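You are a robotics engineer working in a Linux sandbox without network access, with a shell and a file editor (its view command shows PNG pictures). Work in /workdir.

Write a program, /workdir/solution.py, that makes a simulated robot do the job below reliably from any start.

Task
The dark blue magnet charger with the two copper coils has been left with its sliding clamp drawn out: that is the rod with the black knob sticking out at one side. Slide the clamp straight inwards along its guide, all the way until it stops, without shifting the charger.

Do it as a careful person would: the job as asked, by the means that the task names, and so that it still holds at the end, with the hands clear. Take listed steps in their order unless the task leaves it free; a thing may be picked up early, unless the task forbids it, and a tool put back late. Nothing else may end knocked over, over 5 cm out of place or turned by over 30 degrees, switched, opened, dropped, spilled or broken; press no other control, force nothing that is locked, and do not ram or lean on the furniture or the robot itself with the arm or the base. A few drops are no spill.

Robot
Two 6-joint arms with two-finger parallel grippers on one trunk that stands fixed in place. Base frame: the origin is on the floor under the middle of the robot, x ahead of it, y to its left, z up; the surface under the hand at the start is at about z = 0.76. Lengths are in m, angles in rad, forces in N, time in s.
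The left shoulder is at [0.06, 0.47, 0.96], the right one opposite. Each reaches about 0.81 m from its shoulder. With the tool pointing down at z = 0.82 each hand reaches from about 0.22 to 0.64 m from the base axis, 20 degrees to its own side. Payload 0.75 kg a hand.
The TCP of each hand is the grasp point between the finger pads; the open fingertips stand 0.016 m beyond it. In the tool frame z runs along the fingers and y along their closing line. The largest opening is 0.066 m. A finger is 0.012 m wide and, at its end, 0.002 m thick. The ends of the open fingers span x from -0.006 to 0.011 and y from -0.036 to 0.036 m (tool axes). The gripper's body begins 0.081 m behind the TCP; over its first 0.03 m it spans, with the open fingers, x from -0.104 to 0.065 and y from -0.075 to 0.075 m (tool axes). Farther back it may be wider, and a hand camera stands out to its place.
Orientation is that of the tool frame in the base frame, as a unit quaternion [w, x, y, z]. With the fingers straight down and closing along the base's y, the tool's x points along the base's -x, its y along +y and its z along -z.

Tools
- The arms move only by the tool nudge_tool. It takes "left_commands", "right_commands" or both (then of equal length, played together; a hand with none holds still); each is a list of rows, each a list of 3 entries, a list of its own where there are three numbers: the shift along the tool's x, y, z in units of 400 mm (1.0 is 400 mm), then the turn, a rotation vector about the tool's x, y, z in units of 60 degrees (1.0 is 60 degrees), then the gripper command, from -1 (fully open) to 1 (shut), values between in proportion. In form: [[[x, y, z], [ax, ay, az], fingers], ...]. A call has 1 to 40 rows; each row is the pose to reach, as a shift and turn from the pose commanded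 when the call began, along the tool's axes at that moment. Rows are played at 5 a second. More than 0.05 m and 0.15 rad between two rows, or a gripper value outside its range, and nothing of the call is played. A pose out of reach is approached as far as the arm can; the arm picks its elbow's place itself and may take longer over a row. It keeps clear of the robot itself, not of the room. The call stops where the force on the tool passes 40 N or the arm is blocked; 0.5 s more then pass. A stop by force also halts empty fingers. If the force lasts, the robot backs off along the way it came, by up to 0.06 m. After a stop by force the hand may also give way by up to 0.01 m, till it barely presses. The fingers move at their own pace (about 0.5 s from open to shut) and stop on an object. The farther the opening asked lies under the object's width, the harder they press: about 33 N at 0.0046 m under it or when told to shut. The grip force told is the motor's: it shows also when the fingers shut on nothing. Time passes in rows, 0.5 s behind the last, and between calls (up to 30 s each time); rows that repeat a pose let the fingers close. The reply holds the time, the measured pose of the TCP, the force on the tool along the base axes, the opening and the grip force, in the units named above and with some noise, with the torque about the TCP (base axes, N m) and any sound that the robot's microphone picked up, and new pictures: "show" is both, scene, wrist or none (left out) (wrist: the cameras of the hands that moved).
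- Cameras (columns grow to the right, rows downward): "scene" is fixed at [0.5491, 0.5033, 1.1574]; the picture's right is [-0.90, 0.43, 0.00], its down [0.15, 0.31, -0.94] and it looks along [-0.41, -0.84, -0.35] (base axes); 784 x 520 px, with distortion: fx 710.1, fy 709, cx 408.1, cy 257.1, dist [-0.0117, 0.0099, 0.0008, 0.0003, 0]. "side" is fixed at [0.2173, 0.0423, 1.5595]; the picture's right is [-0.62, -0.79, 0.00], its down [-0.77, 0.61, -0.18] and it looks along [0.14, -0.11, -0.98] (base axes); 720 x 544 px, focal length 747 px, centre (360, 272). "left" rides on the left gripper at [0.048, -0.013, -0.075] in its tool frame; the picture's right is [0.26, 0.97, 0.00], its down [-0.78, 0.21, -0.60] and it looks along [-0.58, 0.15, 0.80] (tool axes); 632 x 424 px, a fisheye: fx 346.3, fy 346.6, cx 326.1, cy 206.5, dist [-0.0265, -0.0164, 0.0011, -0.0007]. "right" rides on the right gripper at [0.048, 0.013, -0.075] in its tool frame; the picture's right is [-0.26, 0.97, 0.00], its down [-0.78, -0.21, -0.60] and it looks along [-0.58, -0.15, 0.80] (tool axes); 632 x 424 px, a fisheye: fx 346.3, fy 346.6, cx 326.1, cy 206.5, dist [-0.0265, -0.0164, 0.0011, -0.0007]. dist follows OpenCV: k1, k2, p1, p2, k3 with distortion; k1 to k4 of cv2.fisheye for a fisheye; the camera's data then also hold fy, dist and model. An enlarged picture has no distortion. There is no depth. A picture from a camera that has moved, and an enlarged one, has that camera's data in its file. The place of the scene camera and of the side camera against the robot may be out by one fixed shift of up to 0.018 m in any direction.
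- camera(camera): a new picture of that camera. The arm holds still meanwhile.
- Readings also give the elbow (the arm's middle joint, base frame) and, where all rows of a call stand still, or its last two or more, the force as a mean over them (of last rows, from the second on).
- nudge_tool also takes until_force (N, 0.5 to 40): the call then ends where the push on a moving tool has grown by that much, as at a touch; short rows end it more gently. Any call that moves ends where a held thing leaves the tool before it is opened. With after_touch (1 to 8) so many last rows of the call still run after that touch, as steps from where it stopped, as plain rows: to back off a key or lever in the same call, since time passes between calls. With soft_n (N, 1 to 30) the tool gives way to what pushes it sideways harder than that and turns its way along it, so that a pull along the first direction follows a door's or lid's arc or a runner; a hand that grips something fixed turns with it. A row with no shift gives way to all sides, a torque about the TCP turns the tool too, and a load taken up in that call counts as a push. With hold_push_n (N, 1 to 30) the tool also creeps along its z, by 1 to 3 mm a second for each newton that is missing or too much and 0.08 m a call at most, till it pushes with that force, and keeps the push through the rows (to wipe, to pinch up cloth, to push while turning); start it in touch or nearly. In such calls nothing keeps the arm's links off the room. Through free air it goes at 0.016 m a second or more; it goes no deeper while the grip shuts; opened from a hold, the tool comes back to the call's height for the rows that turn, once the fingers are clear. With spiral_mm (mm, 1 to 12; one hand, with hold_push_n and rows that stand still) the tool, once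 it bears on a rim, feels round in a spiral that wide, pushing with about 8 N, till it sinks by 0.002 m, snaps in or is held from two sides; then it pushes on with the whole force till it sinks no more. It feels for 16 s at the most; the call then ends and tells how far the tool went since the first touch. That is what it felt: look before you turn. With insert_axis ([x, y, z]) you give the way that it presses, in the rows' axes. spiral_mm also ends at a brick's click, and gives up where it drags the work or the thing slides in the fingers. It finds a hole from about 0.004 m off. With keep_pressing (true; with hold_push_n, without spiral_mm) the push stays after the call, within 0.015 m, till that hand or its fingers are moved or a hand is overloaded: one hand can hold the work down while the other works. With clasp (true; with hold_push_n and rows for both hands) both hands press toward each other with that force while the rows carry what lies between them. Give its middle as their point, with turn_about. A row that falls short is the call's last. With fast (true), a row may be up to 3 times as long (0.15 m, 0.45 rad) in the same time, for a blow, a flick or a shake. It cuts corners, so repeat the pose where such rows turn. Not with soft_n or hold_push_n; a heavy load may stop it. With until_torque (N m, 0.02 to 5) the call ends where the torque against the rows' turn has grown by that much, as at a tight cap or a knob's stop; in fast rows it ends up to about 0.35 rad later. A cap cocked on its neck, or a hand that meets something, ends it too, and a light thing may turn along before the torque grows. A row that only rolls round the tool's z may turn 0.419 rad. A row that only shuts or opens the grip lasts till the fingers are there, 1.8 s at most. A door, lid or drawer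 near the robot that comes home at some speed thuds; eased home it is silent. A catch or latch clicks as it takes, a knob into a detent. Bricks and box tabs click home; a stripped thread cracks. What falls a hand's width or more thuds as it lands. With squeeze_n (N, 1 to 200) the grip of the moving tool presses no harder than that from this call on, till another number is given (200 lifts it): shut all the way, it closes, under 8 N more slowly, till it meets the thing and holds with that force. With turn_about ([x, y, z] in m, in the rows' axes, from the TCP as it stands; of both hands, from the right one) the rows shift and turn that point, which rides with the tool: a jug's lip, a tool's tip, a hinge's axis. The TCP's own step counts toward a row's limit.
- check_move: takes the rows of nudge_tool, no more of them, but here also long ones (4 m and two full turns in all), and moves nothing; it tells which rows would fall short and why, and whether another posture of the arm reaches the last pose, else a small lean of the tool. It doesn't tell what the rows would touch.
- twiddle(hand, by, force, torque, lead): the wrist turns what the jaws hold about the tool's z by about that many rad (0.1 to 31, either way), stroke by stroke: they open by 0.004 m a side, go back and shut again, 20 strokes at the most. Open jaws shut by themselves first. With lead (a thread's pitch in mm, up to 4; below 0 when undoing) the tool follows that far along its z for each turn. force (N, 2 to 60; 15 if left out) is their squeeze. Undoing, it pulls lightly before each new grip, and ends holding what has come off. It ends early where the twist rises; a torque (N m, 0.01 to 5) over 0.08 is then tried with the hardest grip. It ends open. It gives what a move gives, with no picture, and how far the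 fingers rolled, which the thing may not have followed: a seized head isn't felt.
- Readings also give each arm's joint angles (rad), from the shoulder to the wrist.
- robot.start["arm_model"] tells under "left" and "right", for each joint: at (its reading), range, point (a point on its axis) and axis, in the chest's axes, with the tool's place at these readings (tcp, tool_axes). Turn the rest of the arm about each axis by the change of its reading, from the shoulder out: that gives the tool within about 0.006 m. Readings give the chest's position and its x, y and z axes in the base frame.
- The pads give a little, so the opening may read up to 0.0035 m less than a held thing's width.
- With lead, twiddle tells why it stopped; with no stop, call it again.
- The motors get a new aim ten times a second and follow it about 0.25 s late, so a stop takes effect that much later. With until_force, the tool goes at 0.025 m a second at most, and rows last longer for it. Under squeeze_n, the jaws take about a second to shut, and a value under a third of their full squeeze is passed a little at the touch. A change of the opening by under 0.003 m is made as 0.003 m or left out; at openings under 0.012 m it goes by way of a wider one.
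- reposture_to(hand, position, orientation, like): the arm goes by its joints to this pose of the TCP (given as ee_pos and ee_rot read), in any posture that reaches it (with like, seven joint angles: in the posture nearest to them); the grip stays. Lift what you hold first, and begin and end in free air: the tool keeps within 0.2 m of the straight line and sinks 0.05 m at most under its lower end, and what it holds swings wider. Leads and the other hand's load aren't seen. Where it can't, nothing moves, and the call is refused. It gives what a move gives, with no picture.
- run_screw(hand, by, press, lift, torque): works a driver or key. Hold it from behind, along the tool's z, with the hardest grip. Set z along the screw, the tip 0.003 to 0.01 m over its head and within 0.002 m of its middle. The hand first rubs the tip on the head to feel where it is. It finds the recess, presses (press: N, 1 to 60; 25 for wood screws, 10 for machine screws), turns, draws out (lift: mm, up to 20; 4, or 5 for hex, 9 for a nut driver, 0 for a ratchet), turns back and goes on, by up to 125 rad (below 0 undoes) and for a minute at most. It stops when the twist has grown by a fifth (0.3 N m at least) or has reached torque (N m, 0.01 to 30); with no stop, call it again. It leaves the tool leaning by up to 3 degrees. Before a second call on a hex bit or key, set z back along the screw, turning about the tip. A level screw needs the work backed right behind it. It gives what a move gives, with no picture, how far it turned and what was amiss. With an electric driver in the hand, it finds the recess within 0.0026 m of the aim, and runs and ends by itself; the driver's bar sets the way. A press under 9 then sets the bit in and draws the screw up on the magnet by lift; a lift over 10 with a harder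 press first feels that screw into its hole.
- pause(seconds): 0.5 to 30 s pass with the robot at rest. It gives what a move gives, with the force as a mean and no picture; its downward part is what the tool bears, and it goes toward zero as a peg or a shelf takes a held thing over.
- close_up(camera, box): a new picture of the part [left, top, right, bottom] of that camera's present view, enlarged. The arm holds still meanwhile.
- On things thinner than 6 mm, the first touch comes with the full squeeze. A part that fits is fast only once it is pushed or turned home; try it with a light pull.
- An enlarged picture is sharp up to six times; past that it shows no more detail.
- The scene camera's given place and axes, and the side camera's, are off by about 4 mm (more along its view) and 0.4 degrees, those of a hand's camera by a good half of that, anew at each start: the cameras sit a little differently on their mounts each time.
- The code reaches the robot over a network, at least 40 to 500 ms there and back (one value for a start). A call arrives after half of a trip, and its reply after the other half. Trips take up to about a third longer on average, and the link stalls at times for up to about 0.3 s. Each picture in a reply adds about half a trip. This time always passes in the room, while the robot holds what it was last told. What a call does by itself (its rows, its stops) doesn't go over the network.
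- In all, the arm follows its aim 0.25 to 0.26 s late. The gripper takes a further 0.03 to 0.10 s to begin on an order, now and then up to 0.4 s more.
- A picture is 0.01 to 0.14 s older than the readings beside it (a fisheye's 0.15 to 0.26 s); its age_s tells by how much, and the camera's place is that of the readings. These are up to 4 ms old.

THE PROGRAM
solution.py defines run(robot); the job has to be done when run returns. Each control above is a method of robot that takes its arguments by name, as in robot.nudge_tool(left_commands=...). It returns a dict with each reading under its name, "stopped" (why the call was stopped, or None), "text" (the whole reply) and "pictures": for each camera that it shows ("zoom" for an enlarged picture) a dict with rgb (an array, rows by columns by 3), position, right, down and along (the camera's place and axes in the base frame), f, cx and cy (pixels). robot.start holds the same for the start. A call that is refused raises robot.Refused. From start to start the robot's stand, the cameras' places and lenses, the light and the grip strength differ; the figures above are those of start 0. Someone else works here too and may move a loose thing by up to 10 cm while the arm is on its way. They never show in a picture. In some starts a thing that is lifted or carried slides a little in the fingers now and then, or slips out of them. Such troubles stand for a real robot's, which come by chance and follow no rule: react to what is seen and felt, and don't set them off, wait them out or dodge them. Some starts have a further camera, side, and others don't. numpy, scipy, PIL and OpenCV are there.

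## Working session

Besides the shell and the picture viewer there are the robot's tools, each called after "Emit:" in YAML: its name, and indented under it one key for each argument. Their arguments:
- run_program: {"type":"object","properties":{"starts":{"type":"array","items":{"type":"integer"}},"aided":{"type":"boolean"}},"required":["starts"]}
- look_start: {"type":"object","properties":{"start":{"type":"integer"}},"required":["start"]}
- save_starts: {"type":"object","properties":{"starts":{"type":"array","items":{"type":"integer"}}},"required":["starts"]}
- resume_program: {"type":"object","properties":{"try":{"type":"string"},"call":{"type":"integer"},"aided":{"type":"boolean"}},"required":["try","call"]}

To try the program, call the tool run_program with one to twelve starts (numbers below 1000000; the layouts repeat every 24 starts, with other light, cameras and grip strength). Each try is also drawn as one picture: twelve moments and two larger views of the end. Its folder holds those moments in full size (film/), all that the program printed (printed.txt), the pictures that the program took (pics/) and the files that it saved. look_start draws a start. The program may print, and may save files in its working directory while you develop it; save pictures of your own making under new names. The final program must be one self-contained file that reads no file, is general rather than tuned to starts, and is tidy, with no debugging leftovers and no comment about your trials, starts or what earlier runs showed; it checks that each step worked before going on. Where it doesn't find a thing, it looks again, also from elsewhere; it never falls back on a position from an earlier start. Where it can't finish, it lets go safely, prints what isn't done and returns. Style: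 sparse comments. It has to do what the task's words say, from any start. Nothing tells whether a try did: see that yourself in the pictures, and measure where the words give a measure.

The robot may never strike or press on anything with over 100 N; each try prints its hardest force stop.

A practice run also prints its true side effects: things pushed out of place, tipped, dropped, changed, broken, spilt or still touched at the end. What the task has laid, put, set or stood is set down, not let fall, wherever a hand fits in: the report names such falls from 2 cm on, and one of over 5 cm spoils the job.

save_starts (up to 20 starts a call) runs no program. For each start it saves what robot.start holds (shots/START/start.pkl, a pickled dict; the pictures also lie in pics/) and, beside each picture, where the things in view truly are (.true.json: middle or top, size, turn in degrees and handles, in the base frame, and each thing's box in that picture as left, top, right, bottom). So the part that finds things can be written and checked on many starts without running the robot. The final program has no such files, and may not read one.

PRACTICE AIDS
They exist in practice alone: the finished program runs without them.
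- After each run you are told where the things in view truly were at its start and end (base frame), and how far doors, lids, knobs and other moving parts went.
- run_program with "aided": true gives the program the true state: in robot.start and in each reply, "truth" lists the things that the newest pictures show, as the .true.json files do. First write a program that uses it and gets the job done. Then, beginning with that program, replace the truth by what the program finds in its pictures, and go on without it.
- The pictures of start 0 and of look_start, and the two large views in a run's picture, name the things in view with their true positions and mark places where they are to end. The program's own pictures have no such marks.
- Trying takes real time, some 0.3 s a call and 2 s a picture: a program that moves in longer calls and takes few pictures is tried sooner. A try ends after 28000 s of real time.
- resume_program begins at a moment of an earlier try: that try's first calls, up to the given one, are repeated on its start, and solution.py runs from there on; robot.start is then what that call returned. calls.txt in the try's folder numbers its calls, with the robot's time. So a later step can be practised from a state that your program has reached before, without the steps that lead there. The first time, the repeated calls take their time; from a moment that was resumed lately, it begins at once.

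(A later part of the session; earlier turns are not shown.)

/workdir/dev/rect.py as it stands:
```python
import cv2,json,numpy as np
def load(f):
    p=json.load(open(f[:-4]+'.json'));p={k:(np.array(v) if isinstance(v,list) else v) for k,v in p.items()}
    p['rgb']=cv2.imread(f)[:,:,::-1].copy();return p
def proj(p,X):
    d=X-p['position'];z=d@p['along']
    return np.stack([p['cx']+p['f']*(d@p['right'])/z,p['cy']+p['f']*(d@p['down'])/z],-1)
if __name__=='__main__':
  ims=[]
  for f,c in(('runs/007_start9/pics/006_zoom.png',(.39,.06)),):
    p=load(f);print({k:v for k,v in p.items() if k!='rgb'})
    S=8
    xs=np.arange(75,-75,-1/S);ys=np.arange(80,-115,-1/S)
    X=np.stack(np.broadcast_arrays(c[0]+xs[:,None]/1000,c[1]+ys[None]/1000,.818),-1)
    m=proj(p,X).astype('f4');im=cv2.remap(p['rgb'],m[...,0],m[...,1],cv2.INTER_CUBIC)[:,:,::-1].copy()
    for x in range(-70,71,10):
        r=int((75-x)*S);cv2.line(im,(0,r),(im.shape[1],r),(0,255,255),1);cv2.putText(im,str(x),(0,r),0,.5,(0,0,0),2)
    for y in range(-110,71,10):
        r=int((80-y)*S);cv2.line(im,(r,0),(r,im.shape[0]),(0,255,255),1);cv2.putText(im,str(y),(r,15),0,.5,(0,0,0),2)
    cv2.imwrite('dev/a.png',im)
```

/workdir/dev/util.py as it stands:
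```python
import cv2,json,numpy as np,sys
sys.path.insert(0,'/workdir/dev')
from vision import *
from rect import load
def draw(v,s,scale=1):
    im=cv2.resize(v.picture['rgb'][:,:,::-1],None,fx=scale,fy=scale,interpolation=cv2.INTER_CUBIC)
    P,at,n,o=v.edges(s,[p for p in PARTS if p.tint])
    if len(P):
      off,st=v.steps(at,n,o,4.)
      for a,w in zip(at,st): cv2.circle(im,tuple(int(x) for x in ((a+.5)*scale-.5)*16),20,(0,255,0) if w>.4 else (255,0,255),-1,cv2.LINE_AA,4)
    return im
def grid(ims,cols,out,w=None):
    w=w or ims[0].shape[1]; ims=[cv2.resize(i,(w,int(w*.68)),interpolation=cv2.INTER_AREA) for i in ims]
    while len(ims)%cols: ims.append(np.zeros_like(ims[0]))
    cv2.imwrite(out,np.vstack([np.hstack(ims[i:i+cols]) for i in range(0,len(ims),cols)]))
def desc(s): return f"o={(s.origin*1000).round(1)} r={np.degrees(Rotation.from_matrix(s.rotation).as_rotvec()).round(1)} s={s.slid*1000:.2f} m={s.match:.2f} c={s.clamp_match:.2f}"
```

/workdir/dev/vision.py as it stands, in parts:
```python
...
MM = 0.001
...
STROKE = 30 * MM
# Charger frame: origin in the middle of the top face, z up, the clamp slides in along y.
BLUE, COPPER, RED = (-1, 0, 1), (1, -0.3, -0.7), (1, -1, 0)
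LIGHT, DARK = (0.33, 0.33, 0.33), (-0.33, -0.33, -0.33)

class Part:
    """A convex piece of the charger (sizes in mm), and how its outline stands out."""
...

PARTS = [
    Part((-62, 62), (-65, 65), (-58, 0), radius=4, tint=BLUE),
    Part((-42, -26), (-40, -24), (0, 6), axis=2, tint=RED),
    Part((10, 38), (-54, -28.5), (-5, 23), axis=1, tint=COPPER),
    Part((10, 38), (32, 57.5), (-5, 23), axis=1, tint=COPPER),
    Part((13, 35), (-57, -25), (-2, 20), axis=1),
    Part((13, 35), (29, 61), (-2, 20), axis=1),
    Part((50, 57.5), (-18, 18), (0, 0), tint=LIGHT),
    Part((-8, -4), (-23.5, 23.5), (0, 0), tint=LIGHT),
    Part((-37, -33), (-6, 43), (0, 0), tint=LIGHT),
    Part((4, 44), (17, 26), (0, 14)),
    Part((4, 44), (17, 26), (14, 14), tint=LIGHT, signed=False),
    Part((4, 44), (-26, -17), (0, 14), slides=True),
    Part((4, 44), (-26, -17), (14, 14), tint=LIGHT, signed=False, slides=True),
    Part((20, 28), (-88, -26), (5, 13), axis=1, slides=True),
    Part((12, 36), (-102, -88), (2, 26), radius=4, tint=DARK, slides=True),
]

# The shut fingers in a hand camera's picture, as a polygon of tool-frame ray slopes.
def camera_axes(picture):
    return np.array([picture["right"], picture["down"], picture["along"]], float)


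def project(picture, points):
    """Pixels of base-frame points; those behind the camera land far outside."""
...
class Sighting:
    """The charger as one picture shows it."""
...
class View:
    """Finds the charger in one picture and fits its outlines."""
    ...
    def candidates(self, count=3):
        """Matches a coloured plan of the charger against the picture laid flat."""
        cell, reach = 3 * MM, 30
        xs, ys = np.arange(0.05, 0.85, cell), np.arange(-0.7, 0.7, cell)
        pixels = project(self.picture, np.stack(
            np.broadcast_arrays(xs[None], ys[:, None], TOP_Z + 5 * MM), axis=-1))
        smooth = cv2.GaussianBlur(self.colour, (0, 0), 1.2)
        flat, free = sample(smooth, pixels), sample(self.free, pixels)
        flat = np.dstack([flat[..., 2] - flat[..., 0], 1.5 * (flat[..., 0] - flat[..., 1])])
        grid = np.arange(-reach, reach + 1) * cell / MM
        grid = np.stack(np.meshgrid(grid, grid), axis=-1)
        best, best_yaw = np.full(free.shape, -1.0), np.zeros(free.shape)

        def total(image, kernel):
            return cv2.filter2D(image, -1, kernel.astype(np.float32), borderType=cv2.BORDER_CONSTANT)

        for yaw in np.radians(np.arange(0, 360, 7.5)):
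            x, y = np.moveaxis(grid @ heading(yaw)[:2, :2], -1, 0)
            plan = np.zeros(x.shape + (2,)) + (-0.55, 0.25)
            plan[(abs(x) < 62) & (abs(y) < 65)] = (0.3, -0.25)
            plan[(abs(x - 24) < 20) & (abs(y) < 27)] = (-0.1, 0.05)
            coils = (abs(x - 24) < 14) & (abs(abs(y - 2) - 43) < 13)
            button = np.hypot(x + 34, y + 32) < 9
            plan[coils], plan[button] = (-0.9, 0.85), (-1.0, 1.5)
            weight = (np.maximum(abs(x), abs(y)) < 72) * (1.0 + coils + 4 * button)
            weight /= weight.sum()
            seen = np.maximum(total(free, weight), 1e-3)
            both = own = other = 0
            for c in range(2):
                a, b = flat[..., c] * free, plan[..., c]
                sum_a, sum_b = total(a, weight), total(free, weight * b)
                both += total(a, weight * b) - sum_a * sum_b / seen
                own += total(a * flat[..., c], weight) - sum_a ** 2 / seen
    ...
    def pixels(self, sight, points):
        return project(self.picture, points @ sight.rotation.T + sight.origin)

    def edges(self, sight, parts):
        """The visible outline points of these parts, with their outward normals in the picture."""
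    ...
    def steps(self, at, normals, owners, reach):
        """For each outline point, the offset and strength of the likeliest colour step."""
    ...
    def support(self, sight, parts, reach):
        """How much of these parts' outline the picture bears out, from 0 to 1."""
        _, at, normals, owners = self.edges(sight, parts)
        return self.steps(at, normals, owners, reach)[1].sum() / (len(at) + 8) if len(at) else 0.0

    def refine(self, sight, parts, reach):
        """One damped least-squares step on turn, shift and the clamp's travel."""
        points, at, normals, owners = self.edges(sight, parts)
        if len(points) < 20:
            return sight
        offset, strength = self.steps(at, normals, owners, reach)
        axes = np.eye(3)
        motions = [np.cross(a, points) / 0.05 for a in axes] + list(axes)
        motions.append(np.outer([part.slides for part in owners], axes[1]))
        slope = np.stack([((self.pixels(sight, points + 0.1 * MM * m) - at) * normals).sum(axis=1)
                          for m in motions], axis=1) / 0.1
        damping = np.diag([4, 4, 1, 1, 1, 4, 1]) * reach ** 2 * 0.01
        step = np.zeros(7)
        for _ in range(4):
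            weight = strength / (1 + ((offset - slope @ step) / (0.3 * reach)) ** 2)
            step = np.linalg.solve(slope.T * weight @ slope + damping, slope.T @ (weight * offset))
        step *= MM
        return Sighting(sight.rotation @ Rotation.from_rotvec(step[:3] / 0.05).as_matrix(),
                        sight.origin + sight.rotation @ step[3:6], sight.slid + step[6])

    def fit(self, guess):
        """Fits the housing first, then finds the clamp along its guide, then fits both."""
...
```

View /workdir/dev/a.png

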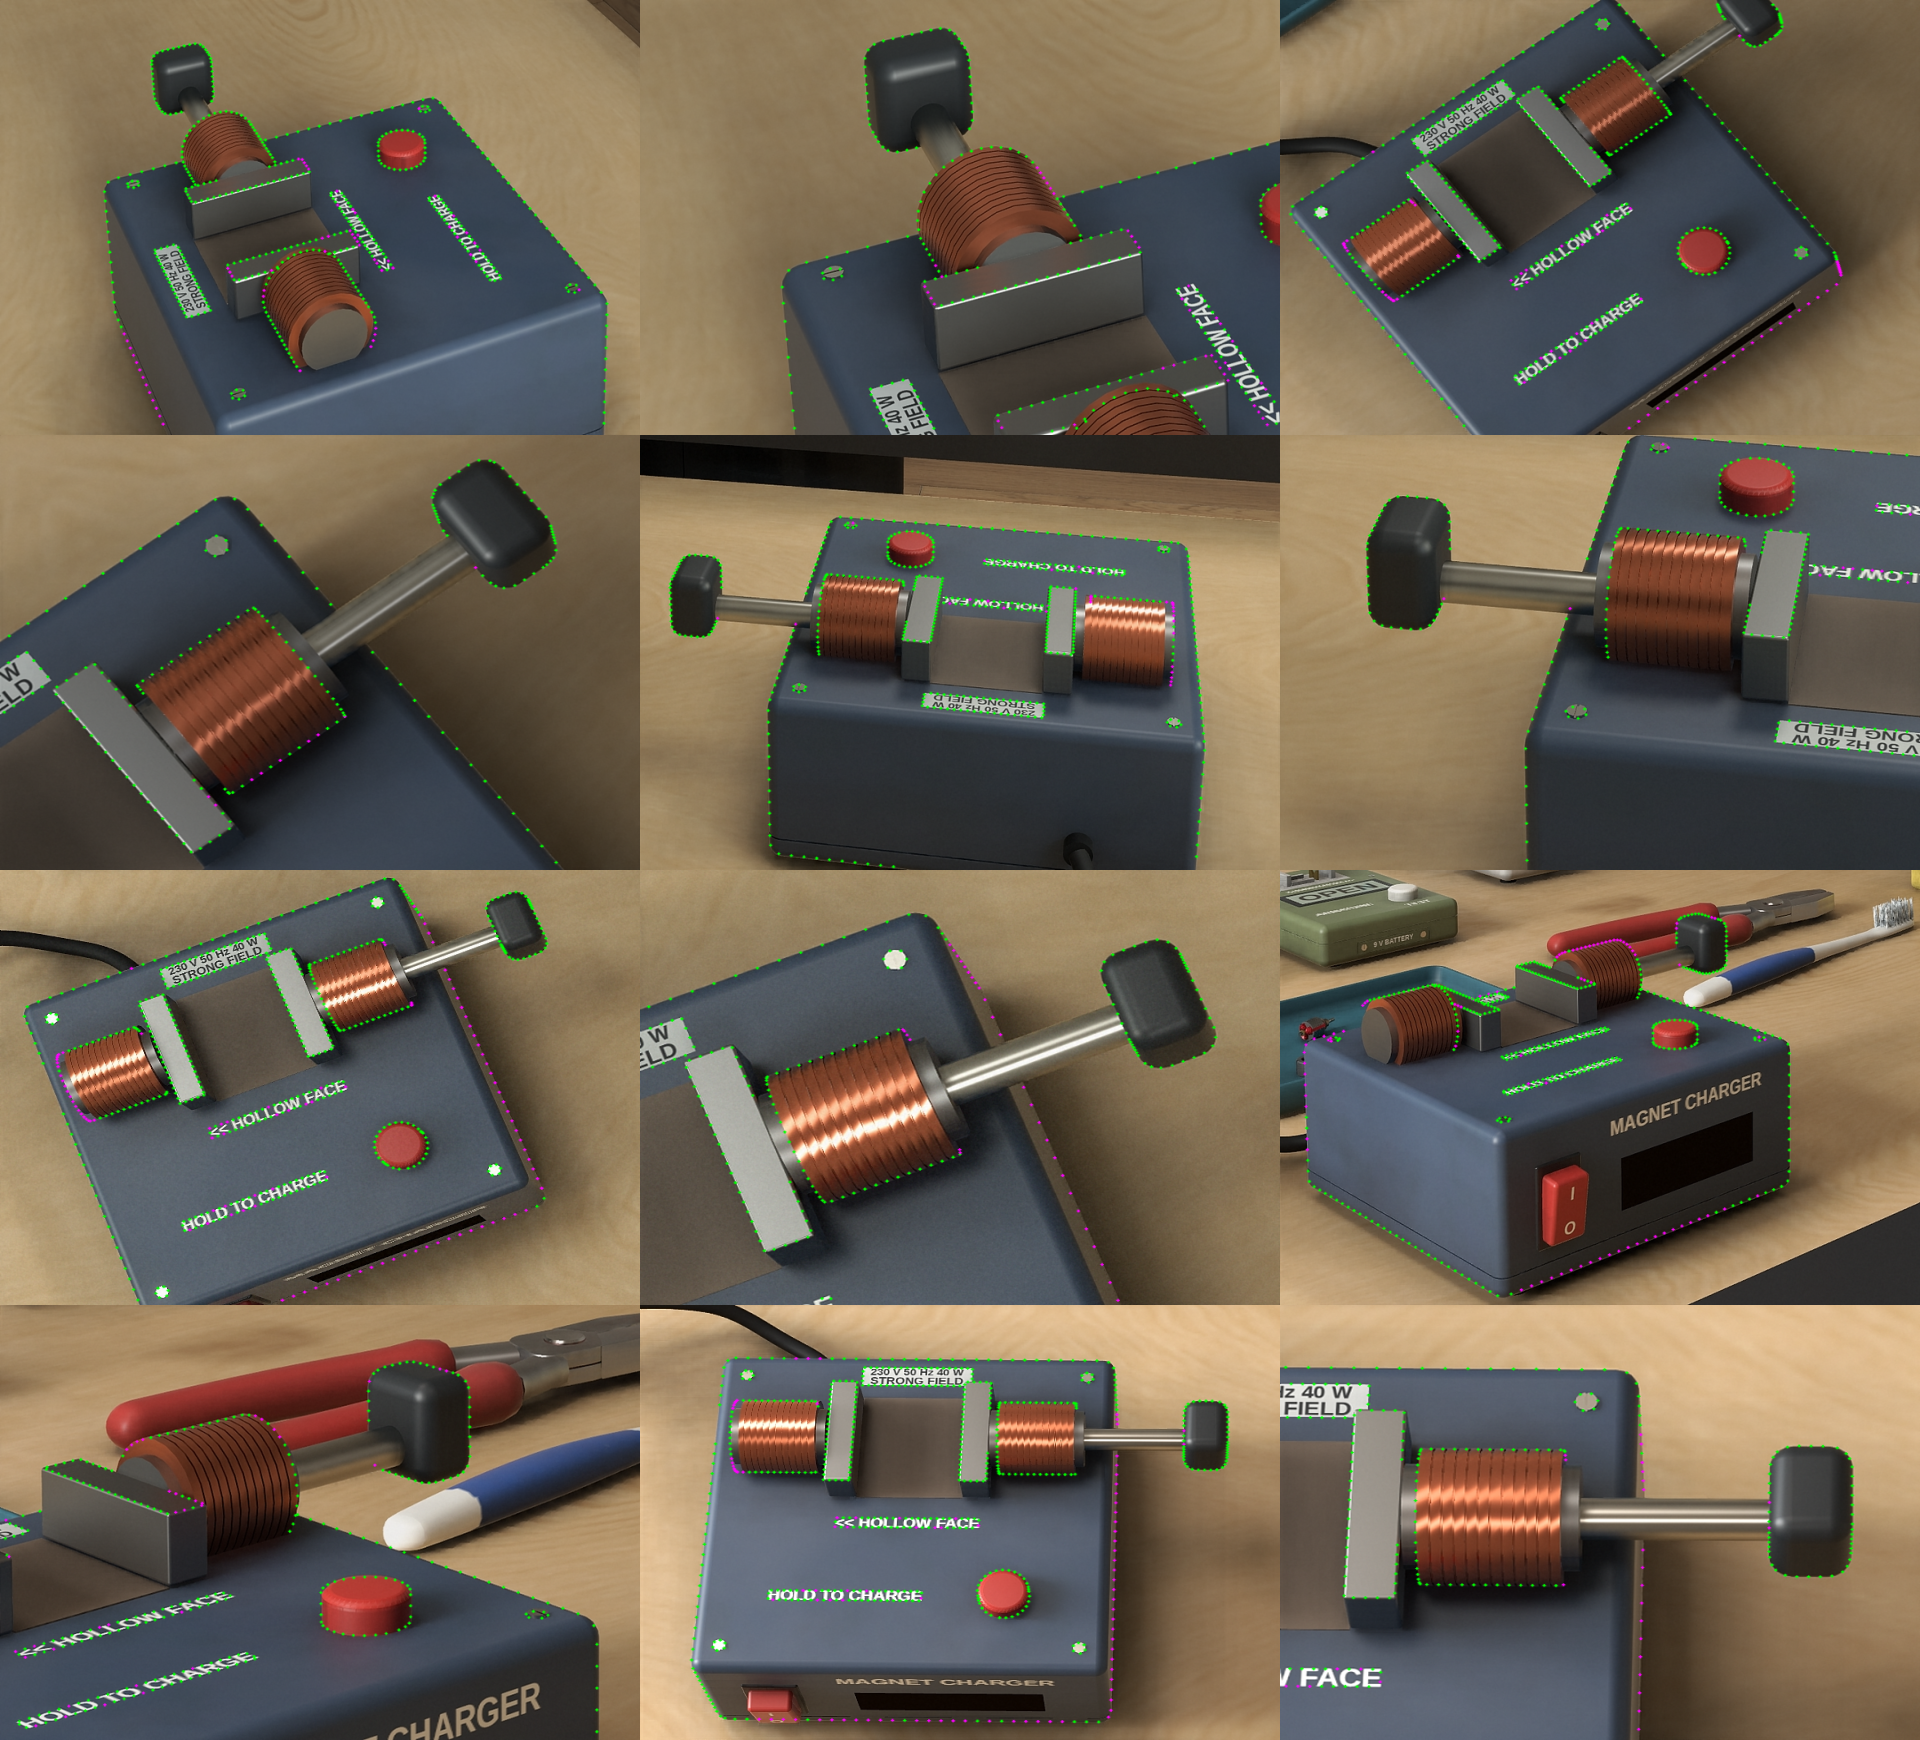

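```bash
cd /workdir; python3 - <<'E'
import re
s=open('dev/vision.py').read()
a=s.index('PARTS = [');b=s.index('# The shut fingers')
s=s[:a]+'''PARTS = [
    Part((-62, 62), (-65, 65), (-56, 0), radius=4, tint=BLUE),                       # housing
    Part((-42, -26), (-40, -24), (0, 5.2), axis=2, tint=RED),                        # button
    *(Part((11.2, 36.8), y, (-4.8, 20.8), axis=1, tint=COPPER) for y in ((-53.2, -29), (31, 55.5))),
    *(Part((14, 34), y, (-2, 18), axis=1) for y in ((-56, -26), (28, 58))),          # cores
    *(Part((x - 2, x + 2), (y - 2, y + 2), (0, 0), axis=2, tint=LIGHT, signed=False)
      for x, y in product((-53.2, 53.2), (-56.1, 56.1))),                            # screws
    Part((49.3, 56.7), (-18, 18), (0, 0), tint=LIGHT),                               # lettering
    Part((-7.8, -4.1), (-23, 23), (0, 0), tint=LIGHT),
    Part((-35.9, -32.2), (-6, 42.3), (0, 0), tint=LIGHT),
    Part((4.2, 43.8), (17.5, 25.8), (0, 13.8)),                                      # fixed jaw
    Part((4.2, 43.8), (17.5, 25.8), (13.8, 13.8), tint=LIGHT, signed=False),
    Part((4.2, 43.8), (-25.7, -17.4), (0, 13.8), slides=True),                       # sliding jaw
    Part((4.2, 43.8), (-25.7, -17.4), (13.8, 13.8), tint=LIGHT, signed=False, slides=True),
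    Part((20, 28), (-88, -26), (4, 12), axis=1, slides=True),                        # rod
    Part((14, 34), (-102, -88), (0.8, 21.8), radius=4, tint=DARK, slides=True),      # knob
]

# What the shut fingers cover in the right hand's picture, in focal lengths from its centre.
FINGERS = np.array([(-0.01, -0.25), (0.35, -0.11), (0.49, -0.13), (0.62, -0.02), (0.68, 0.25),
                    (0.85, 0.9), (-0.75, 0.9), (-0.72, 0.2), (-0.64, 0.09), (-0.45, 0.06)])


'''+s[s.index('def camera_axes'):]
s=s.replace("BLUE, COPPER, RED = (-1, 0, 1)","BLUE, COPPER, RED = (-0.8, 0, 0.3)")
open('dev/vision.py','w').write(s)
E
cat >> dev/util.py <<'E'
def hand_view(p,side='right'):
    return View(p,FINGERS*(1 if side=='right' else -1,1)*p['f']+(p['cx'],p['cy']))
E
cat > dev/t2.py <<'E'
from util import *
import pickle,time
ims=[]
for run in ('004_start3','006_start3','006_start4'):
  prev=None
  for e in pickle.load(open(f'runs/{run}/out.pkl','rb')):
    c,r=e[:2]
    if c!='right':continue
    p=r['pictures']['right'];v=hand_view(p);t=time.time()
    T={x['name']:x for x in r['truth']}
    y=.16 if run[-1]=='4' else .06
    if prev is None or prev.match<.4: s=max((v.fit(g) for g in v.candidates(1)+[Sighting(np.eye(3),np.array([.39,y,.818]))]),key=lambda s:s.match)
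    else: s=v.fit(prev)
    prev=s
    print(run,desc(s),T.get('magnet charger clamp',{}).get('now'),round(time.time()-t,1))
    im=draw(v,s);im[v.free==0]//=2;ims.append(im)
grid(ims[::2],5,'dev/a.png',400)
E
python3 dev/t2.py
```

```text
004_start3 o=[382.6  73.1 824.8] r=[ 2.7 -0.   3.5] s=0.01 m=0.74 c=0.64 0.0 2.7
004_start3 o=[383.4  69.8 829.9] r=[12.6  2.   4.3] s=28.25 m=0.49 c=0.34 0.0 0.1
004_start3 o=[384.5  63.7 831.6] r=[13.8 -0.9  2.9] s=0.25 m=0.48 c=0.28 0.0 0.1
004_start3 o=[385.   65.  834.3] r=[17.2  0.8  3.6] s=5.34 m=0.47 c=0.33 0.0 0.1
004_start3 o=[385.   65.3 832.7] r=[15.1  0.5  3. ] s=5.86 m=0.51 c=0.31 0.0 0.1
004_start3 o=[385.3  65.1 831.5] r=[14.1  0.1  3.2] s=6.07 m=0.51 c=0.30 0.0 0.1
004_start3 o=[385.5  65.3 830.5] r=[12.4  1.2  3.6] s=6.42 m=0.52 c=0.31 0.0 0.1
004_start3 o=[385.3  66.4 827.4] r=[9.8 2.1 4.2] s=1.81 m=0.55 c=0.62 0.0038 0.1
004_start3 o=[385.5  66.3 826.6] r=[8.5 1.8 4.1] s=6.00 m=0.56 c=0.64 0.0078 0.1
004_start3 o=[386.1  66.2 825.6] r=[7.7 1.3 4.1] s=9.62 m=0.60 c=0.65 0.0109 0.1
004_start3 o=[387.5  66.  823.9] r=[3.1 0.2 3.4] s=12.56 m=0.71 c=0.59 0.0126 0.1
004_start3 o=[387.7  66.4 821. ] r=[2.9 0.3 3.4] s=12.64 m=0.72 c=0.62 0.0132 0.1
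004_start3 o=[388.2  67.4 822.7] r=[ 5.3 -0.3  3.5] s=15.42 m=0.64 c=0.62 0.0154 0.1
004_start3 o=[388.2  67.3 822.8] r=[ 4.9 -0.4  3.5] s=19.61 m=0.67 c=0.69 0.0195 0.1
004_start3 o=[388.4  67.  822.8] r=[4.5 0.  3.5] s=21.30 m=0.72 c=0.61 0.0214 0.1
004_start3 o=[388.4  66.7 822.7] r=[ 4.  -0.1  3.5] s=23.96 m=0.73 c=0.64 0.0238 0.1
004_start3 o=[388.5  66.4 822.8] r=[ 3.6 -0.1  3.5] s=25.32 m=0.76 c=0.64 0.0252 0.1
004_start3 o=[388.5  66.5 822.5] r=[ 3.4 -0.2  3.5] s=29.06 m=0.74 c=0.68 0.0289 0.1
004_start3 o=[388.7  66.6 822.7] r=[ 3.4 -0.1  3.5] s=30.19 m=0.75 c=0.71 0.03 0.1
004_start3 o=[385.3  63.1 824. ] r=[2.1 0.3 2.9] s=27.29 m=0.52 c=0.32 0.03 0.1
004_start3 o=[383.7  70.1 824.4] r=[ 2.9 -0.2  3.1] s=30.02 m=0.74 c=0.66 0.03 0.2
006_start3 o=[388.4  63.8 818. ] r=[-0.  -1.1  2.4] s=-1.00 m=0.68 c=0.57 0.0 2.7
006_start3 o=[386.3  60.  820.5] r=[ 0.9 -1.9  3. ] s=-0.04 m=0.70 c=0.58 0.0 0.1
006_start3 o=[385.4  58.2 821.3] r=[ 0.7 -1.8  2.9] s=0.05 m=0.57 c=0.58 0.0 0.2
006_start3 o=[385.5  58.1 821.7] r=[-0.3 -1.9  2. ] s=12.18 m=0.53 c=0.63 0.0131 0.1
006_start3 o=[383.6  57.4 823.2] r=[-0.7  2.6  1.8] s=11.95 m=0.39 c=0.52 0.0133 0.1
006_start3 o=[388.8  58.7 818.3] r=[-3.4 -3.1 -0.6] s=24.86 m=0.48 c=0.44 0.0284 2.8
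006_start3 o=[389.2  59.5 817.9] r=[-2.9 -3.3  0.4] s=26.20 m=0.41 c=0.43 0.03 0.1
006_start3 o=[389.3  60.7 819.1] r=[-1.8 -2.4  2.5] s=24.56 m=0.43 c=0.42 0.03 0.1
006_start3 o=[389.4  60.3 819. ] r=[-1.9 -2.5  2.5] s=24.58 m=0.43 c=0.43 0.03 0.1
006_start3 o=[389.7  60.6 818.7] r=[-2.  -2.5  2.6] s=24.59 m=0.44 c=0.44 0.03 0.2
006_start3 o=[390.1  61.  818.8] r=[-1.9 -2.4  3.3] s=24.64 m=0.44 c=0.44 0.03 0.1
006_start3 o=[389.9  60.8 818.8] r=[-1.8 -2.4  3.3] s=24.63 m=0.42 c=0.44 0.03 0.1
006_start3 o=[389.8  63.4 817.6] r=[-0.8  0.6  2.6] s=31.93 m=0.39 c=0.31 0.03 0.1
006_start3 o=[387.6  64.9 821. ] r=[ 0.9 -0.8  5.3] s=30.49 m=0.72 c=0.56 0.03 2.9
006_start4 o=[391.6 170.5 818.4] r=[-2.9 -2.   0.5] s=-1.79 m=0.65 c=0.55 0.0 2.7
006_start4 o=[390.8 178.1 814.1] r=[ 1.9 -4.  -7.3] s=2.55 m=0.27 c=0.30 0.0 0.1
006_start4 o=[ 540.5 -178.9  812.7] r=[-0.1 -9.7 90.5] s=0.00 m=0.22 c=0.00 0.0 2.7
006_start4 o=[387.2 156.6 825.1] r=[2.  9.7 1.7] s=15.15 m=0.19 c=0.26 0.0042 2.6
006_start4 o=[388.1 168.3 814.9] r=[ 0.7  0.4 -1.1] s=17.86 m=0.24 c=0.39 0.0042 2.6
006_start4 o=[395.4 156.8 814.6] r=[ 3.8  2.7 12.5] s=-0.07 m=0.31 c=0.36 0.0195 2.8
006_start4 o=[395.  169.5 810.5] r=[ 4.2 -0.9  4.4] s=14.95 m=0.29 c=0.29 0.0243 2.7
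006_start4 o=[393.5 171.5 813.6] r=[2.9 1.7 1. ] s=9.85 m=0.26 c=0.28 0.0295 2.8
006_start4 o=[391.2 166.8 818.8] r=[ 2.1  5.6 -4.6] s=6.77 m=0.19 c=0.26 0.03 2.8
006_start4 o=[384.6 164.4 816.6] r=[-3.  -4.4  1.9] s=14.22 m=0.35 c=0.18 0.03 2.5
006_start4 o=[383.3 163.1 817.9] r=[-2.3 -4.6  3.2] s=5.72 m=0.38 c=0.21 0.03 2.8
006_start4 o=[384.5 166.1 816.7] r=[-3.3 -4.2  1.5] s=2.80 m=0.37 c=0.21 0.03 2.9
006_start4 o=[387.7 165.3 814.4] r=[2.6 0.8 5.5] s=23.72 m=0.29 c=0.23 0.03 2.8
006_start4 o=[388.  174.1 818.4] r=[-0.6 -4.   4.4] s=30.35 m=0.66 c=0.50 0.03 2.8
```

View /workdir/dev/a.png

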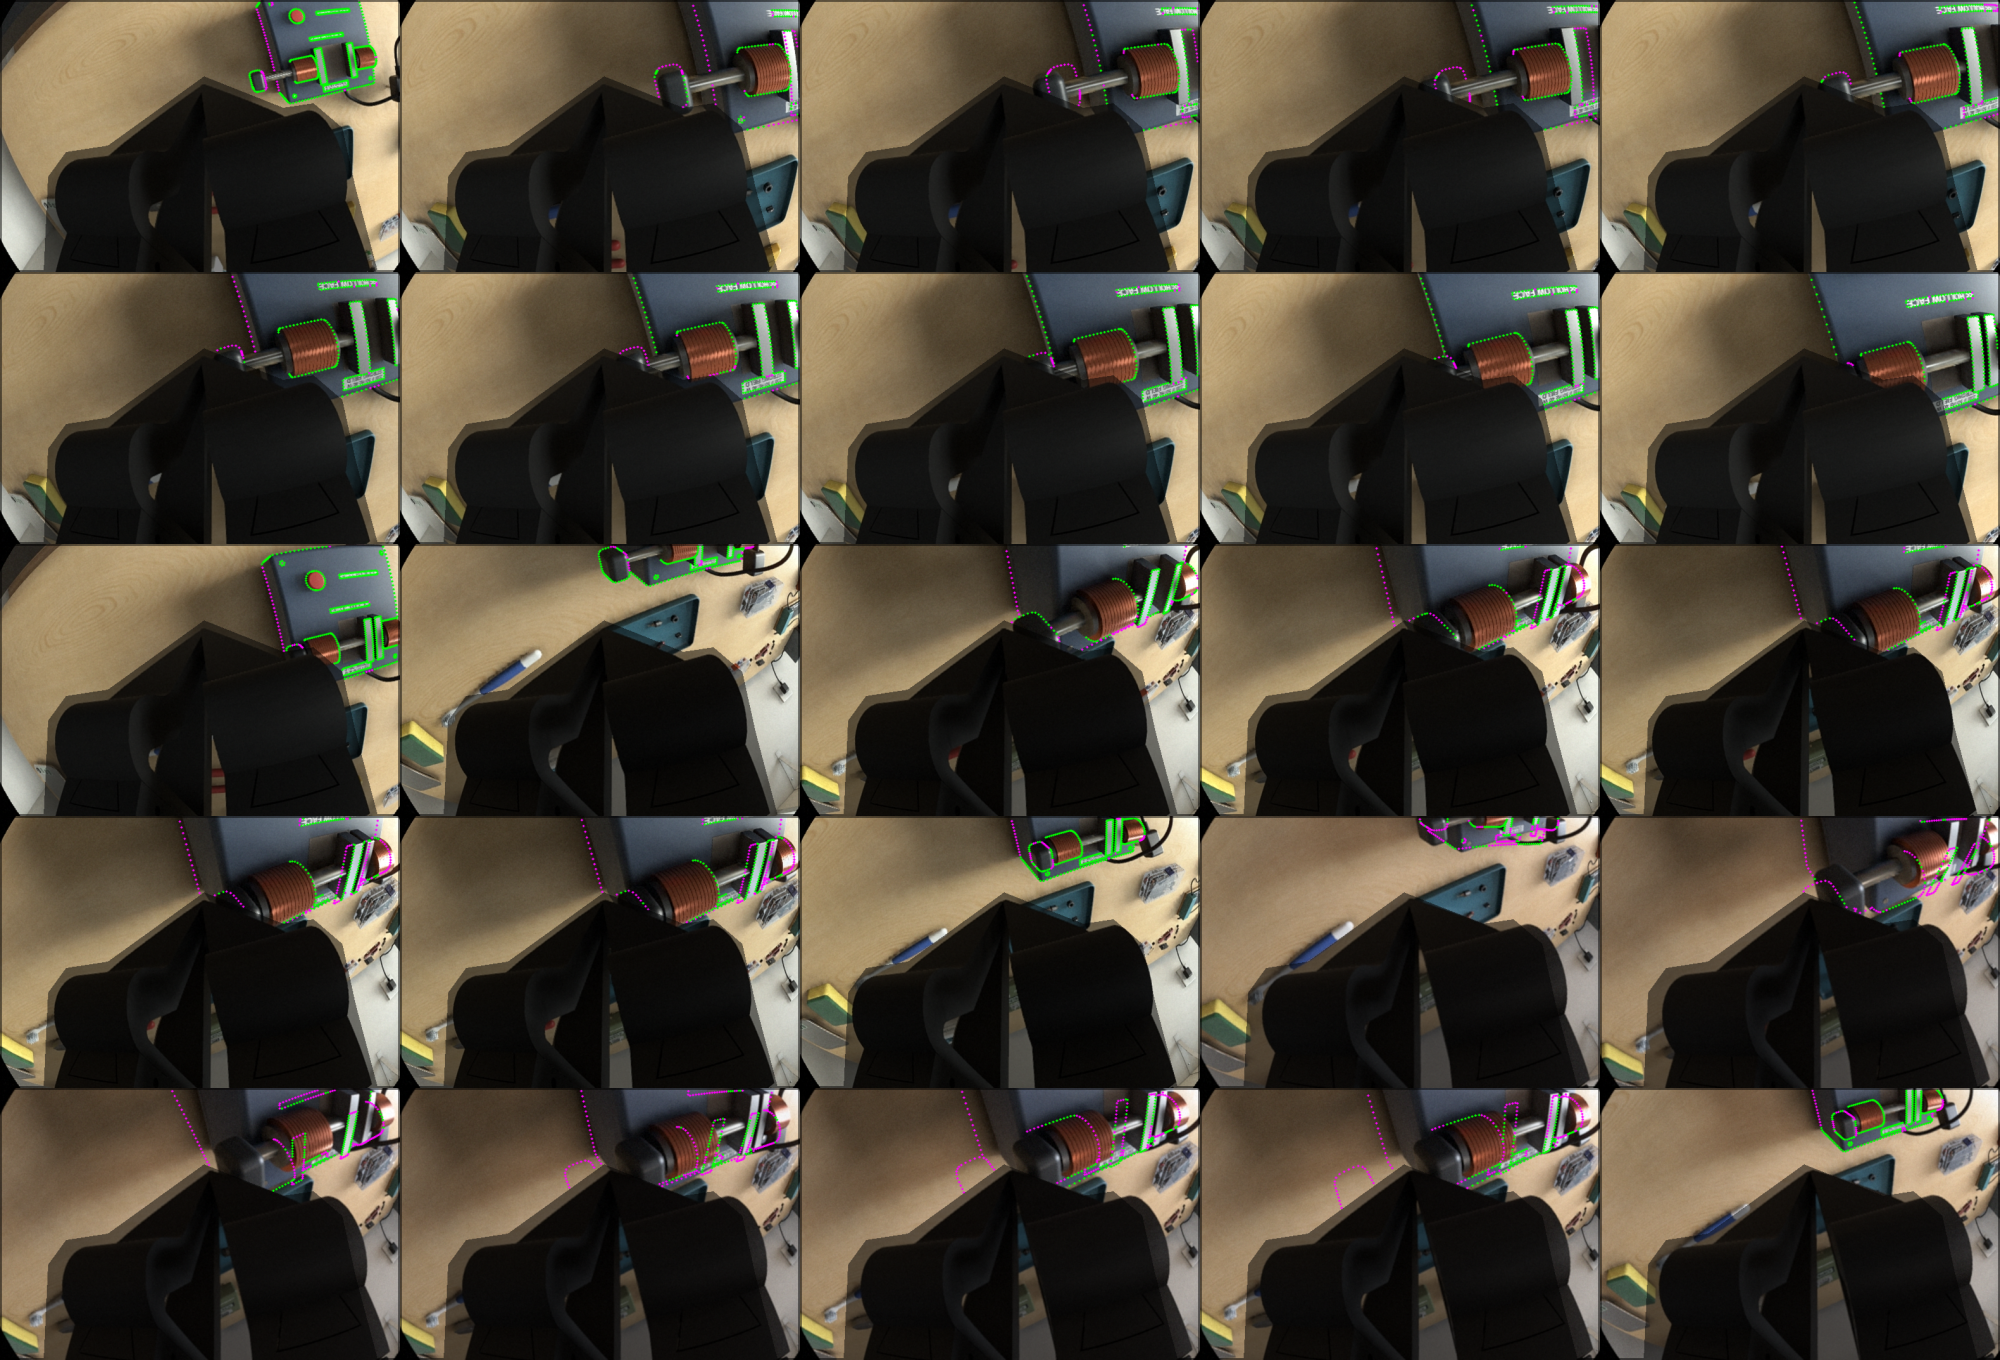

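```bash
cd /workdir; python3 - <<'E'
s=open('dev/vision.py').read()
a=s.index('    def refine(')
s=s[:a]+'''    def refine(self, sight, parts, reach, guess, doubt):
        """One least-squares step on turn, shift and the clamp's travel, tied to the guess."""
        points, at, normals, owners = self.edges(sight, parts)
        if len(points) < 20:
            return sight
        offset, strength = self.steps(at, normals, owners, reach)
        axes = np.eye(3)
        motions = [np.cross(a, points) for a in axes] + list(axes)
        motions.append(np.outer([part.slides for part in owners], axes[1]))
        slope = np.stack([((self.pixels(sight, points + 1e-4 * m) - at) * normals).sum(axis=1)
                          for m in motions], axis=1) / 1e-4
        back = np.r_[Rotation.from_matrix(sight.rotation.T @ guess.rotation).as_rotvec(),
                     (guess.origin - sight.origin) @ sight.rotation, 0]
        tie = (reach / np.r_[np.repeat(doubt, 3), 10 * MM]) ** 2
        step = np.zeros(7)
        for _ in range(4):
            weight = strength / (1 + ((offset - slope @ step) / (0.3 * reach)) ** 2)
            step = np.linalg.solve(slope.T * weight @ slope + np.diag(tie),
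                                   slope.T @ (weight * offset) + tie * back)
        return Sighting(sight.rotation @ Rotation.from_rotvec(step[:3]).as_matrix(),
                        sight.origin + sight.rotation @ step[3:6], sight.slid + step[6])

    def fit(self, guess, doubt):
        """Fits the housing, then finds the clamp along its guide, then fits both.

        doubt says how far off the guess may be, in rad and m.
        """
        fixed = [part for part in PARTS if part.tint and not part.slides]
        moving = [part for part in PARTS if part.tint and part.slides]
        scale = self.picture["f"] / np.linalg.norm(guess.origin - self.picture["position"])
        fine = max(3.0, scale * MM)
        tries = []
        for nudge in np.vstack([np.zeros(3), np.eye(3), -np.eye(3)]):
            sight = replace(guess, origin=guess.origin + nudge * doubt[1])
            for reach in np.geomspace(max(fine, doubt[1] * scale), fine, 7):
                sight = self.refine(sight, fixed, reach, guess, doubt)
            tries.append(sight)
        sight = max(tries, key=lambda option: self.support(option, fixed, fine))
        tries = [replace(sight, slid=s) for s in np.arange(0, STROKE + MM, MM)]
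        sight = max(tries, key=lambda option: self.support(option, moving, 1.3 * fine))
        for reach in (1.5, 1, 1):
            sight = self.refine(sight, fixed + moving, reach * fine, guess, doubt)
        return replace(sight, match=self.support(sight, fixed, fine),
                       clamp_match=self.support(sight, moving, fine))
'''
s=s.replace("LIGHT, DARK =","ROUGH, CLOSE = (np.radians(6), 12 * MM), (np.radians(0.7), 4 * MM)\nLIGHT, DARK =")
open('dev/vision.py','w').write(s)
E
cat > dev/t3.py <<'E'
from util import *
import pickle,time
for i in range(int(sys.argv[1]),int(sys.argv[2])):
    st=pickle.load(open(f'shots/{i}/start.pkl','rb'))
    y=[t for f in('left','scene','right','side') for t in json.load(open(f'shots/{i}/pics/000_{f}.true.json'))['things'] if t['name']=='magnet charger clamp'][0]['centre'][1]+.061
    out=[]
    for c,p in st['pictures'].items():
        v=View(p);cs=v.candidates(2);fs=[v.fit(g,ROUGH) for g in cs]
        out.append(c[:2]+' '+' '.join(f"{'*' if np.linalg.norm(f.origin-(.39,y,.818))<.04 and abs(f.yaw)<.2 else ' '}{g.match:.2f}/{f.match:.2f}" for g,f in zip(cs,fs)))
    print(i,' | '.join(out),flush=True)
E
export OMP_NUM_THREADS=1 OPENBLAS_NUM_THREADS=1; time (python3 dev/t3.py 0 15 > dev/o1.txt & python3 dev/t3.py 15 30 > dev/o2.txt; wait); cat dev/o1.txt dev/o2.txt
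```

```text
0 sc *0.65/0.79  0.50/0.24 | ri *0.74/0.64  0.50/0.22 | le *0.74/0.66  0.52/0.29 | si *0.68/0.41  0.52/0.15
1 sc *0.58/0.76  0.49/0.22 | ri *0.73/0.70  0.54/0.25 | le *0.79/0.72  0.52/0.29 | si *0.81/0.73  0.49/0.20
2 sc *0.59/0.78  0.50/0.22 | ri *0.71/0.57  0.49/0.22 | le *0.79/0.69  0.51/0.10 | si *0.77/0.56  0.47/0.19
3 sc *0.59/0.73  0.45/0.14 | ri *0.69/0.68  0.52/0.18 | le *0.78/0.60  0.55/0.22 | si *0.80/0.74  0.49/0.20
4 sc *0.56/0.66  0.50/0.13 | ri  0.45/0.16  0.44/0.14 | le *0.65/0.69  0.53/0.12 | si *0.84/0.77  0.51/0.11
5 sc  0.53/0.16 *0.52/0.68 | ri *0.64/0.67  0.54/0.14 | le *0.72/0.67  0.53/0.12 | si *0.77/0.61  0.48/0.18
6 sc *0.56/0.66  0.53/0.16 | ri *0.69/0.66  0.52/0.18 | le *0.73/0.62  0.53/0.12 | si *0.85/0.78  0.50/0.15
7 sc *0.58/0.72  0.48/0.19 | ri *0.54/0.36  0.51/0.12 | le  0.52/0.09  0.51/0.13 | si *0.85/0.81  0.48/0.16
8 sc *0.75/0.81  0.49/0.15 | ri *0.51/0.71  0.49/0.18 | le *0.71/0.68  0.53/0.12 | si *0.82/0.77  0.48/0.10
9 sc *0.52/0.65  0.49/0.20 | ri *0.52/0.57  0.51/0.15 | le *0.66/0.71  0.54/0.13 | si *0.82/0.81  0.49/0.12
10 sc *0.68/0.72  0.49/0.20 | ri *0.69/0.68  0.54/0.15 | le *0.77/0.74  0.54/0.11 | si *0.81/0.75  0.49/0.11
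11 sc *0.64/0.68  0.49/0.21 | ri *0.63/0.37  0.49/0.13 | le *0.67/0.69  0.51/0.10 | si *0.78/0.72  0.52/0.12
12 sc *0.59/0.74  0.52/0.22 | ri  0.48/0.12  0.48/0.18 | le *0.67/0.73  0.53/0.12 | si *0.85/0.80  0.50/0.12
13 sc *0.52/0.76  0.49/0.22 | ri *0.71/0.67  0.50/0.11 | le *0.71/0.69  0.52/0.09 | si *0.83/0.77  0.51/0.11
14 sc *0.68/0.78  0.45/0.17 | ri  0.53/0.35  0.48/0.13 | le *0.72/0.60  0.52/0.11 | si *0.83/0.82  0.47/0.19
15 sc *0.64/0.76  0.50/0.25 | ri *0.70/0.77  0.52/0.19 | le *0.68/0.60  0.55/0.41 | si *0.84/0.79  0.48/0.10
16 sc *0.54/0.69  0.48/0.23 | ri *0.73/0.59  0.49/0.17 | le *0.75/0.64  0.53/0.13 | si *0.79/0.80  0.48/0.11
17 sc *0.55/0.69  0.49/0.21 | ri *0.72/0.68  0.53/0.11 | le *0.71/0.59  0.53/0.12 | si *0.83/0.76  0.52/0.18
18 sc *0.71/0.76  0.51/0.18 | ri *0.67/0.78  0.53/0.27 | le *0.65/0.53  0.53/0.11 | si *0.84/0.81  0.49/0.11
19 sc *0.58/0.66  0.51/0.19 | ri *0.70/0.57  0.51/0.11 | le *0.77/0.67  0.51/0.11 | si *0.80/0.77  0.48/0.12
20 sc *0.64/0.71  0.53/0.11 | ri  0.49/0.15 *0.49/0.65 | le *0.69/0.75  0.53/0.10 | si *0.83/0.80  0.47/0.19
21 sc *0.59/0.65  0.53/0.11 | ri *0.71/0.57  0.50/0.12 | le *0.63/0.72  0.54/0.10 | si *0.82/0.79  0.48/0.11
22 sc *0.69/0.73  0.49/0.18 | ri *0.61/0.38  0.51/0.15 | le *0.74/0.65  0.59/0.15 | si *0.79/0.71  0.48/0.19
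23 sc *0.60/0.74  0.53/0.28 | ri *0.74/0.73  0.52/0.28 | le  0.53/0.09  0.53/0.10 | si *0.83/0.78  0.50/0.11
24 sc *0.58/0.67  0.50/0.21 | ri *0.52/0.65  0.47/0.13 | le *0.74/0.65  0.50/0.20 | si *0.59/0.37  0.55/0.18
25 sc *0.59/0.76  0.46/0.13 | ri *0.68/0.53  0.50/0.09 | le *0.70/0.77  0.52/0.12 | si *0.85/0.82  0.48/0.18
26 sc *0.60/0.69  0.54/0.12 | ri *0.73/0.67  0.49/0.12 | le *0.73/0.65  0.52/0.11 | si *0.83/0.70  0.56/0.48
27 sc *0.67/0.77  0.51/0.25 | ri *0.71/0.78  0.55/0.20 | le *0.76/0.56  0.53/0.22 | si *0.79/0.59  0.50/0.35
28 sc *0.62/0.75  0.48/0.14 | ri  0.48/0.13  0.47/0.14 | le  0.53/0.11  0.52/0.13 | si *0.82/0.80  0.50/0.17
29 sc *0.66/0.75  0.47/0.16 | ri *0.64/0.43  0.53/0.13 | le *0.73/0.72  0.53/0.10 | si *0.82/0.78  0.49/0.18
real	3m43.662s
user	7m19.889s
sys	0m1.169s
```

```bash
cd /workdir; cat > dev/t4.py <<'E'
import sys,pickle,json,numpy as np,time
src=open('dev/vision.py').read()
V={'a':[], 
 'b':[("< 72) * (1.0 + coils + 4 * button)","< 62) * (1.0 + coils + 4 * button)")],
 'c':[("< 72) * (1.0 + coils + 4 * button)","< 66) * (1.0 + 2 * coils + 6 * button)")],
 'd':[("< 72) * (1.0 + coils + 4 * button)","< 62) * (1.0 + coils + 4 * button)"),("1.5 * (flat[..., 0]","2.5 * (flat[..., 0]"),("0.3, -0.25","0.3, -0.4"),("0.85), (-1.0, 1.5)","1.4), (-1.0, 2.5)"),("0.55, 0.25","0.55, 0.4")],
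}
for k in sys.argv[1]:
    s=src
    for a,b in V[k]: assert a in s; s=s.replace(a,b)
    g={'__name__':'__main__'};exec(s,g)
    out={}
    for i in range(4,24,2):
        st=pickle.load(open(f'shots/{i}/start.pkl','rb'))
        y=[t for f in('left','scene','right','side') for t in json.load(open(f'shots/{i}/pics/000_{f}.true.json'))['things'] if t['name']=='magnet charger clamp'][0]['centre'][1]+.061
        for c in('scene','left','right'):
            cs=g['View'](st['pictures'][c]).candidates(5)
            ok=[np.linalg.norm(f.origin-(.39,y,.818))<.045 and abs(f.yaw)<.3 for f in cs]
            out.setdefault(c,[]).append(f"{max([f.match for f,o in zip(cs,ok) if o],default=0):.2f}/{max([f.match for f,o in zip(cs,ok) if not o],default=0):.2f}")
    for c in out: print(k,c[:2],*out[c])
E
export OMP_NUM_THREADS=1 OPENBLAS_NUM_THREADS=1; python3 dev/t4.py ab > dev/o1.txt & python3 dev/t4.py cd > dev/o2.txt; wait; cat dev/o1.txt dev/o2.txt
```

```text
a sc 0.56/0.50 0.56/0.53 0.75/0.49 0.68/0.49 0.59/0.52 0.68/0.45 0.54/0.48 0.71/0.51 0.64/0.53 0.69/0.49
a le 0.65/0.53 0.73/0.53 0.71/0.53 0.77/0.54 0.67/0.53 0.72/0.52 0.75/0.53 0.65/0.53 0.69/0.53 0.74/0.59
a ri 0.40/0.45 0.69/0.52 0.51/0.49 0.69/0.54 0.00/0.48 0.00/0.53 0.73/0.49 0.67/0.53 0.49/0.49 0.61/0.51
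b sc 0.74/0.61 0.64/0.60 0.83/0.59 0.76/0.59 0.68/0.63 0.77/0.54 0.72/0.62 0.78/0.59 0.71/0.61 0.79/0.58
b le 0.71/0.59 0.80/0.61 0.74/0.62 0.79/0.60 0.72/0.59 0.74/0.59 0.82/0.60 0.69/0.59 0.74/0.63 0.77/0.67
b ri 0.00/0.51 0.73/0.60 0.57/0.57 0.74/0.62 0.00/0.54 0.00/0.58 0.79/0.59 0.73/0.61 0.54/0.56 0.64/0.57
c sc 0.71/0.59 0.64/0.58 0.84/0.58 0.76/0.58 0.67/0.62 0.79/0.53 0.69/0.61 0.79/0.59 0.71/0.60 0.79/0.57
c le 0.72/0.57 0.78/0.58 0.74/0.60 0.79/0.58 0.72/0.59 0.74/0.57 0.80/0.58 0.68/0.57 0.74/0.61 0.76/0.68
c ri 0.00/0.51 0.73/0.59 0.58/0.57 0.73/0.61 0.00/0.54 0.00/0.57 0.78/0.58 0.72/0.61 0.55/0.56 0.64/0.55
d sc 0.77/0.64 0.67/0.65 0.86/0.65 0.79/0.65 0.72/0.69 0.80/0.61 0.75/0.66 0.81/0.65 0.74/0.67 0.81/0.64
d le 0.74/0.64 0.83/0.64 0.78/0.64 0.82/0.64 0.75/0.63 0.78/0.64 0.85/0.65 0.73/0.64 0.76/0.65 0.80/0.72
d ri 0.00/0.56 0.77/0.65 0.62/0.61 0.77/0.67 0.00/0.60 0.00/0.65 0.83/0.63 0.76/0.66 0.59/0.60 0.70/0.63
```

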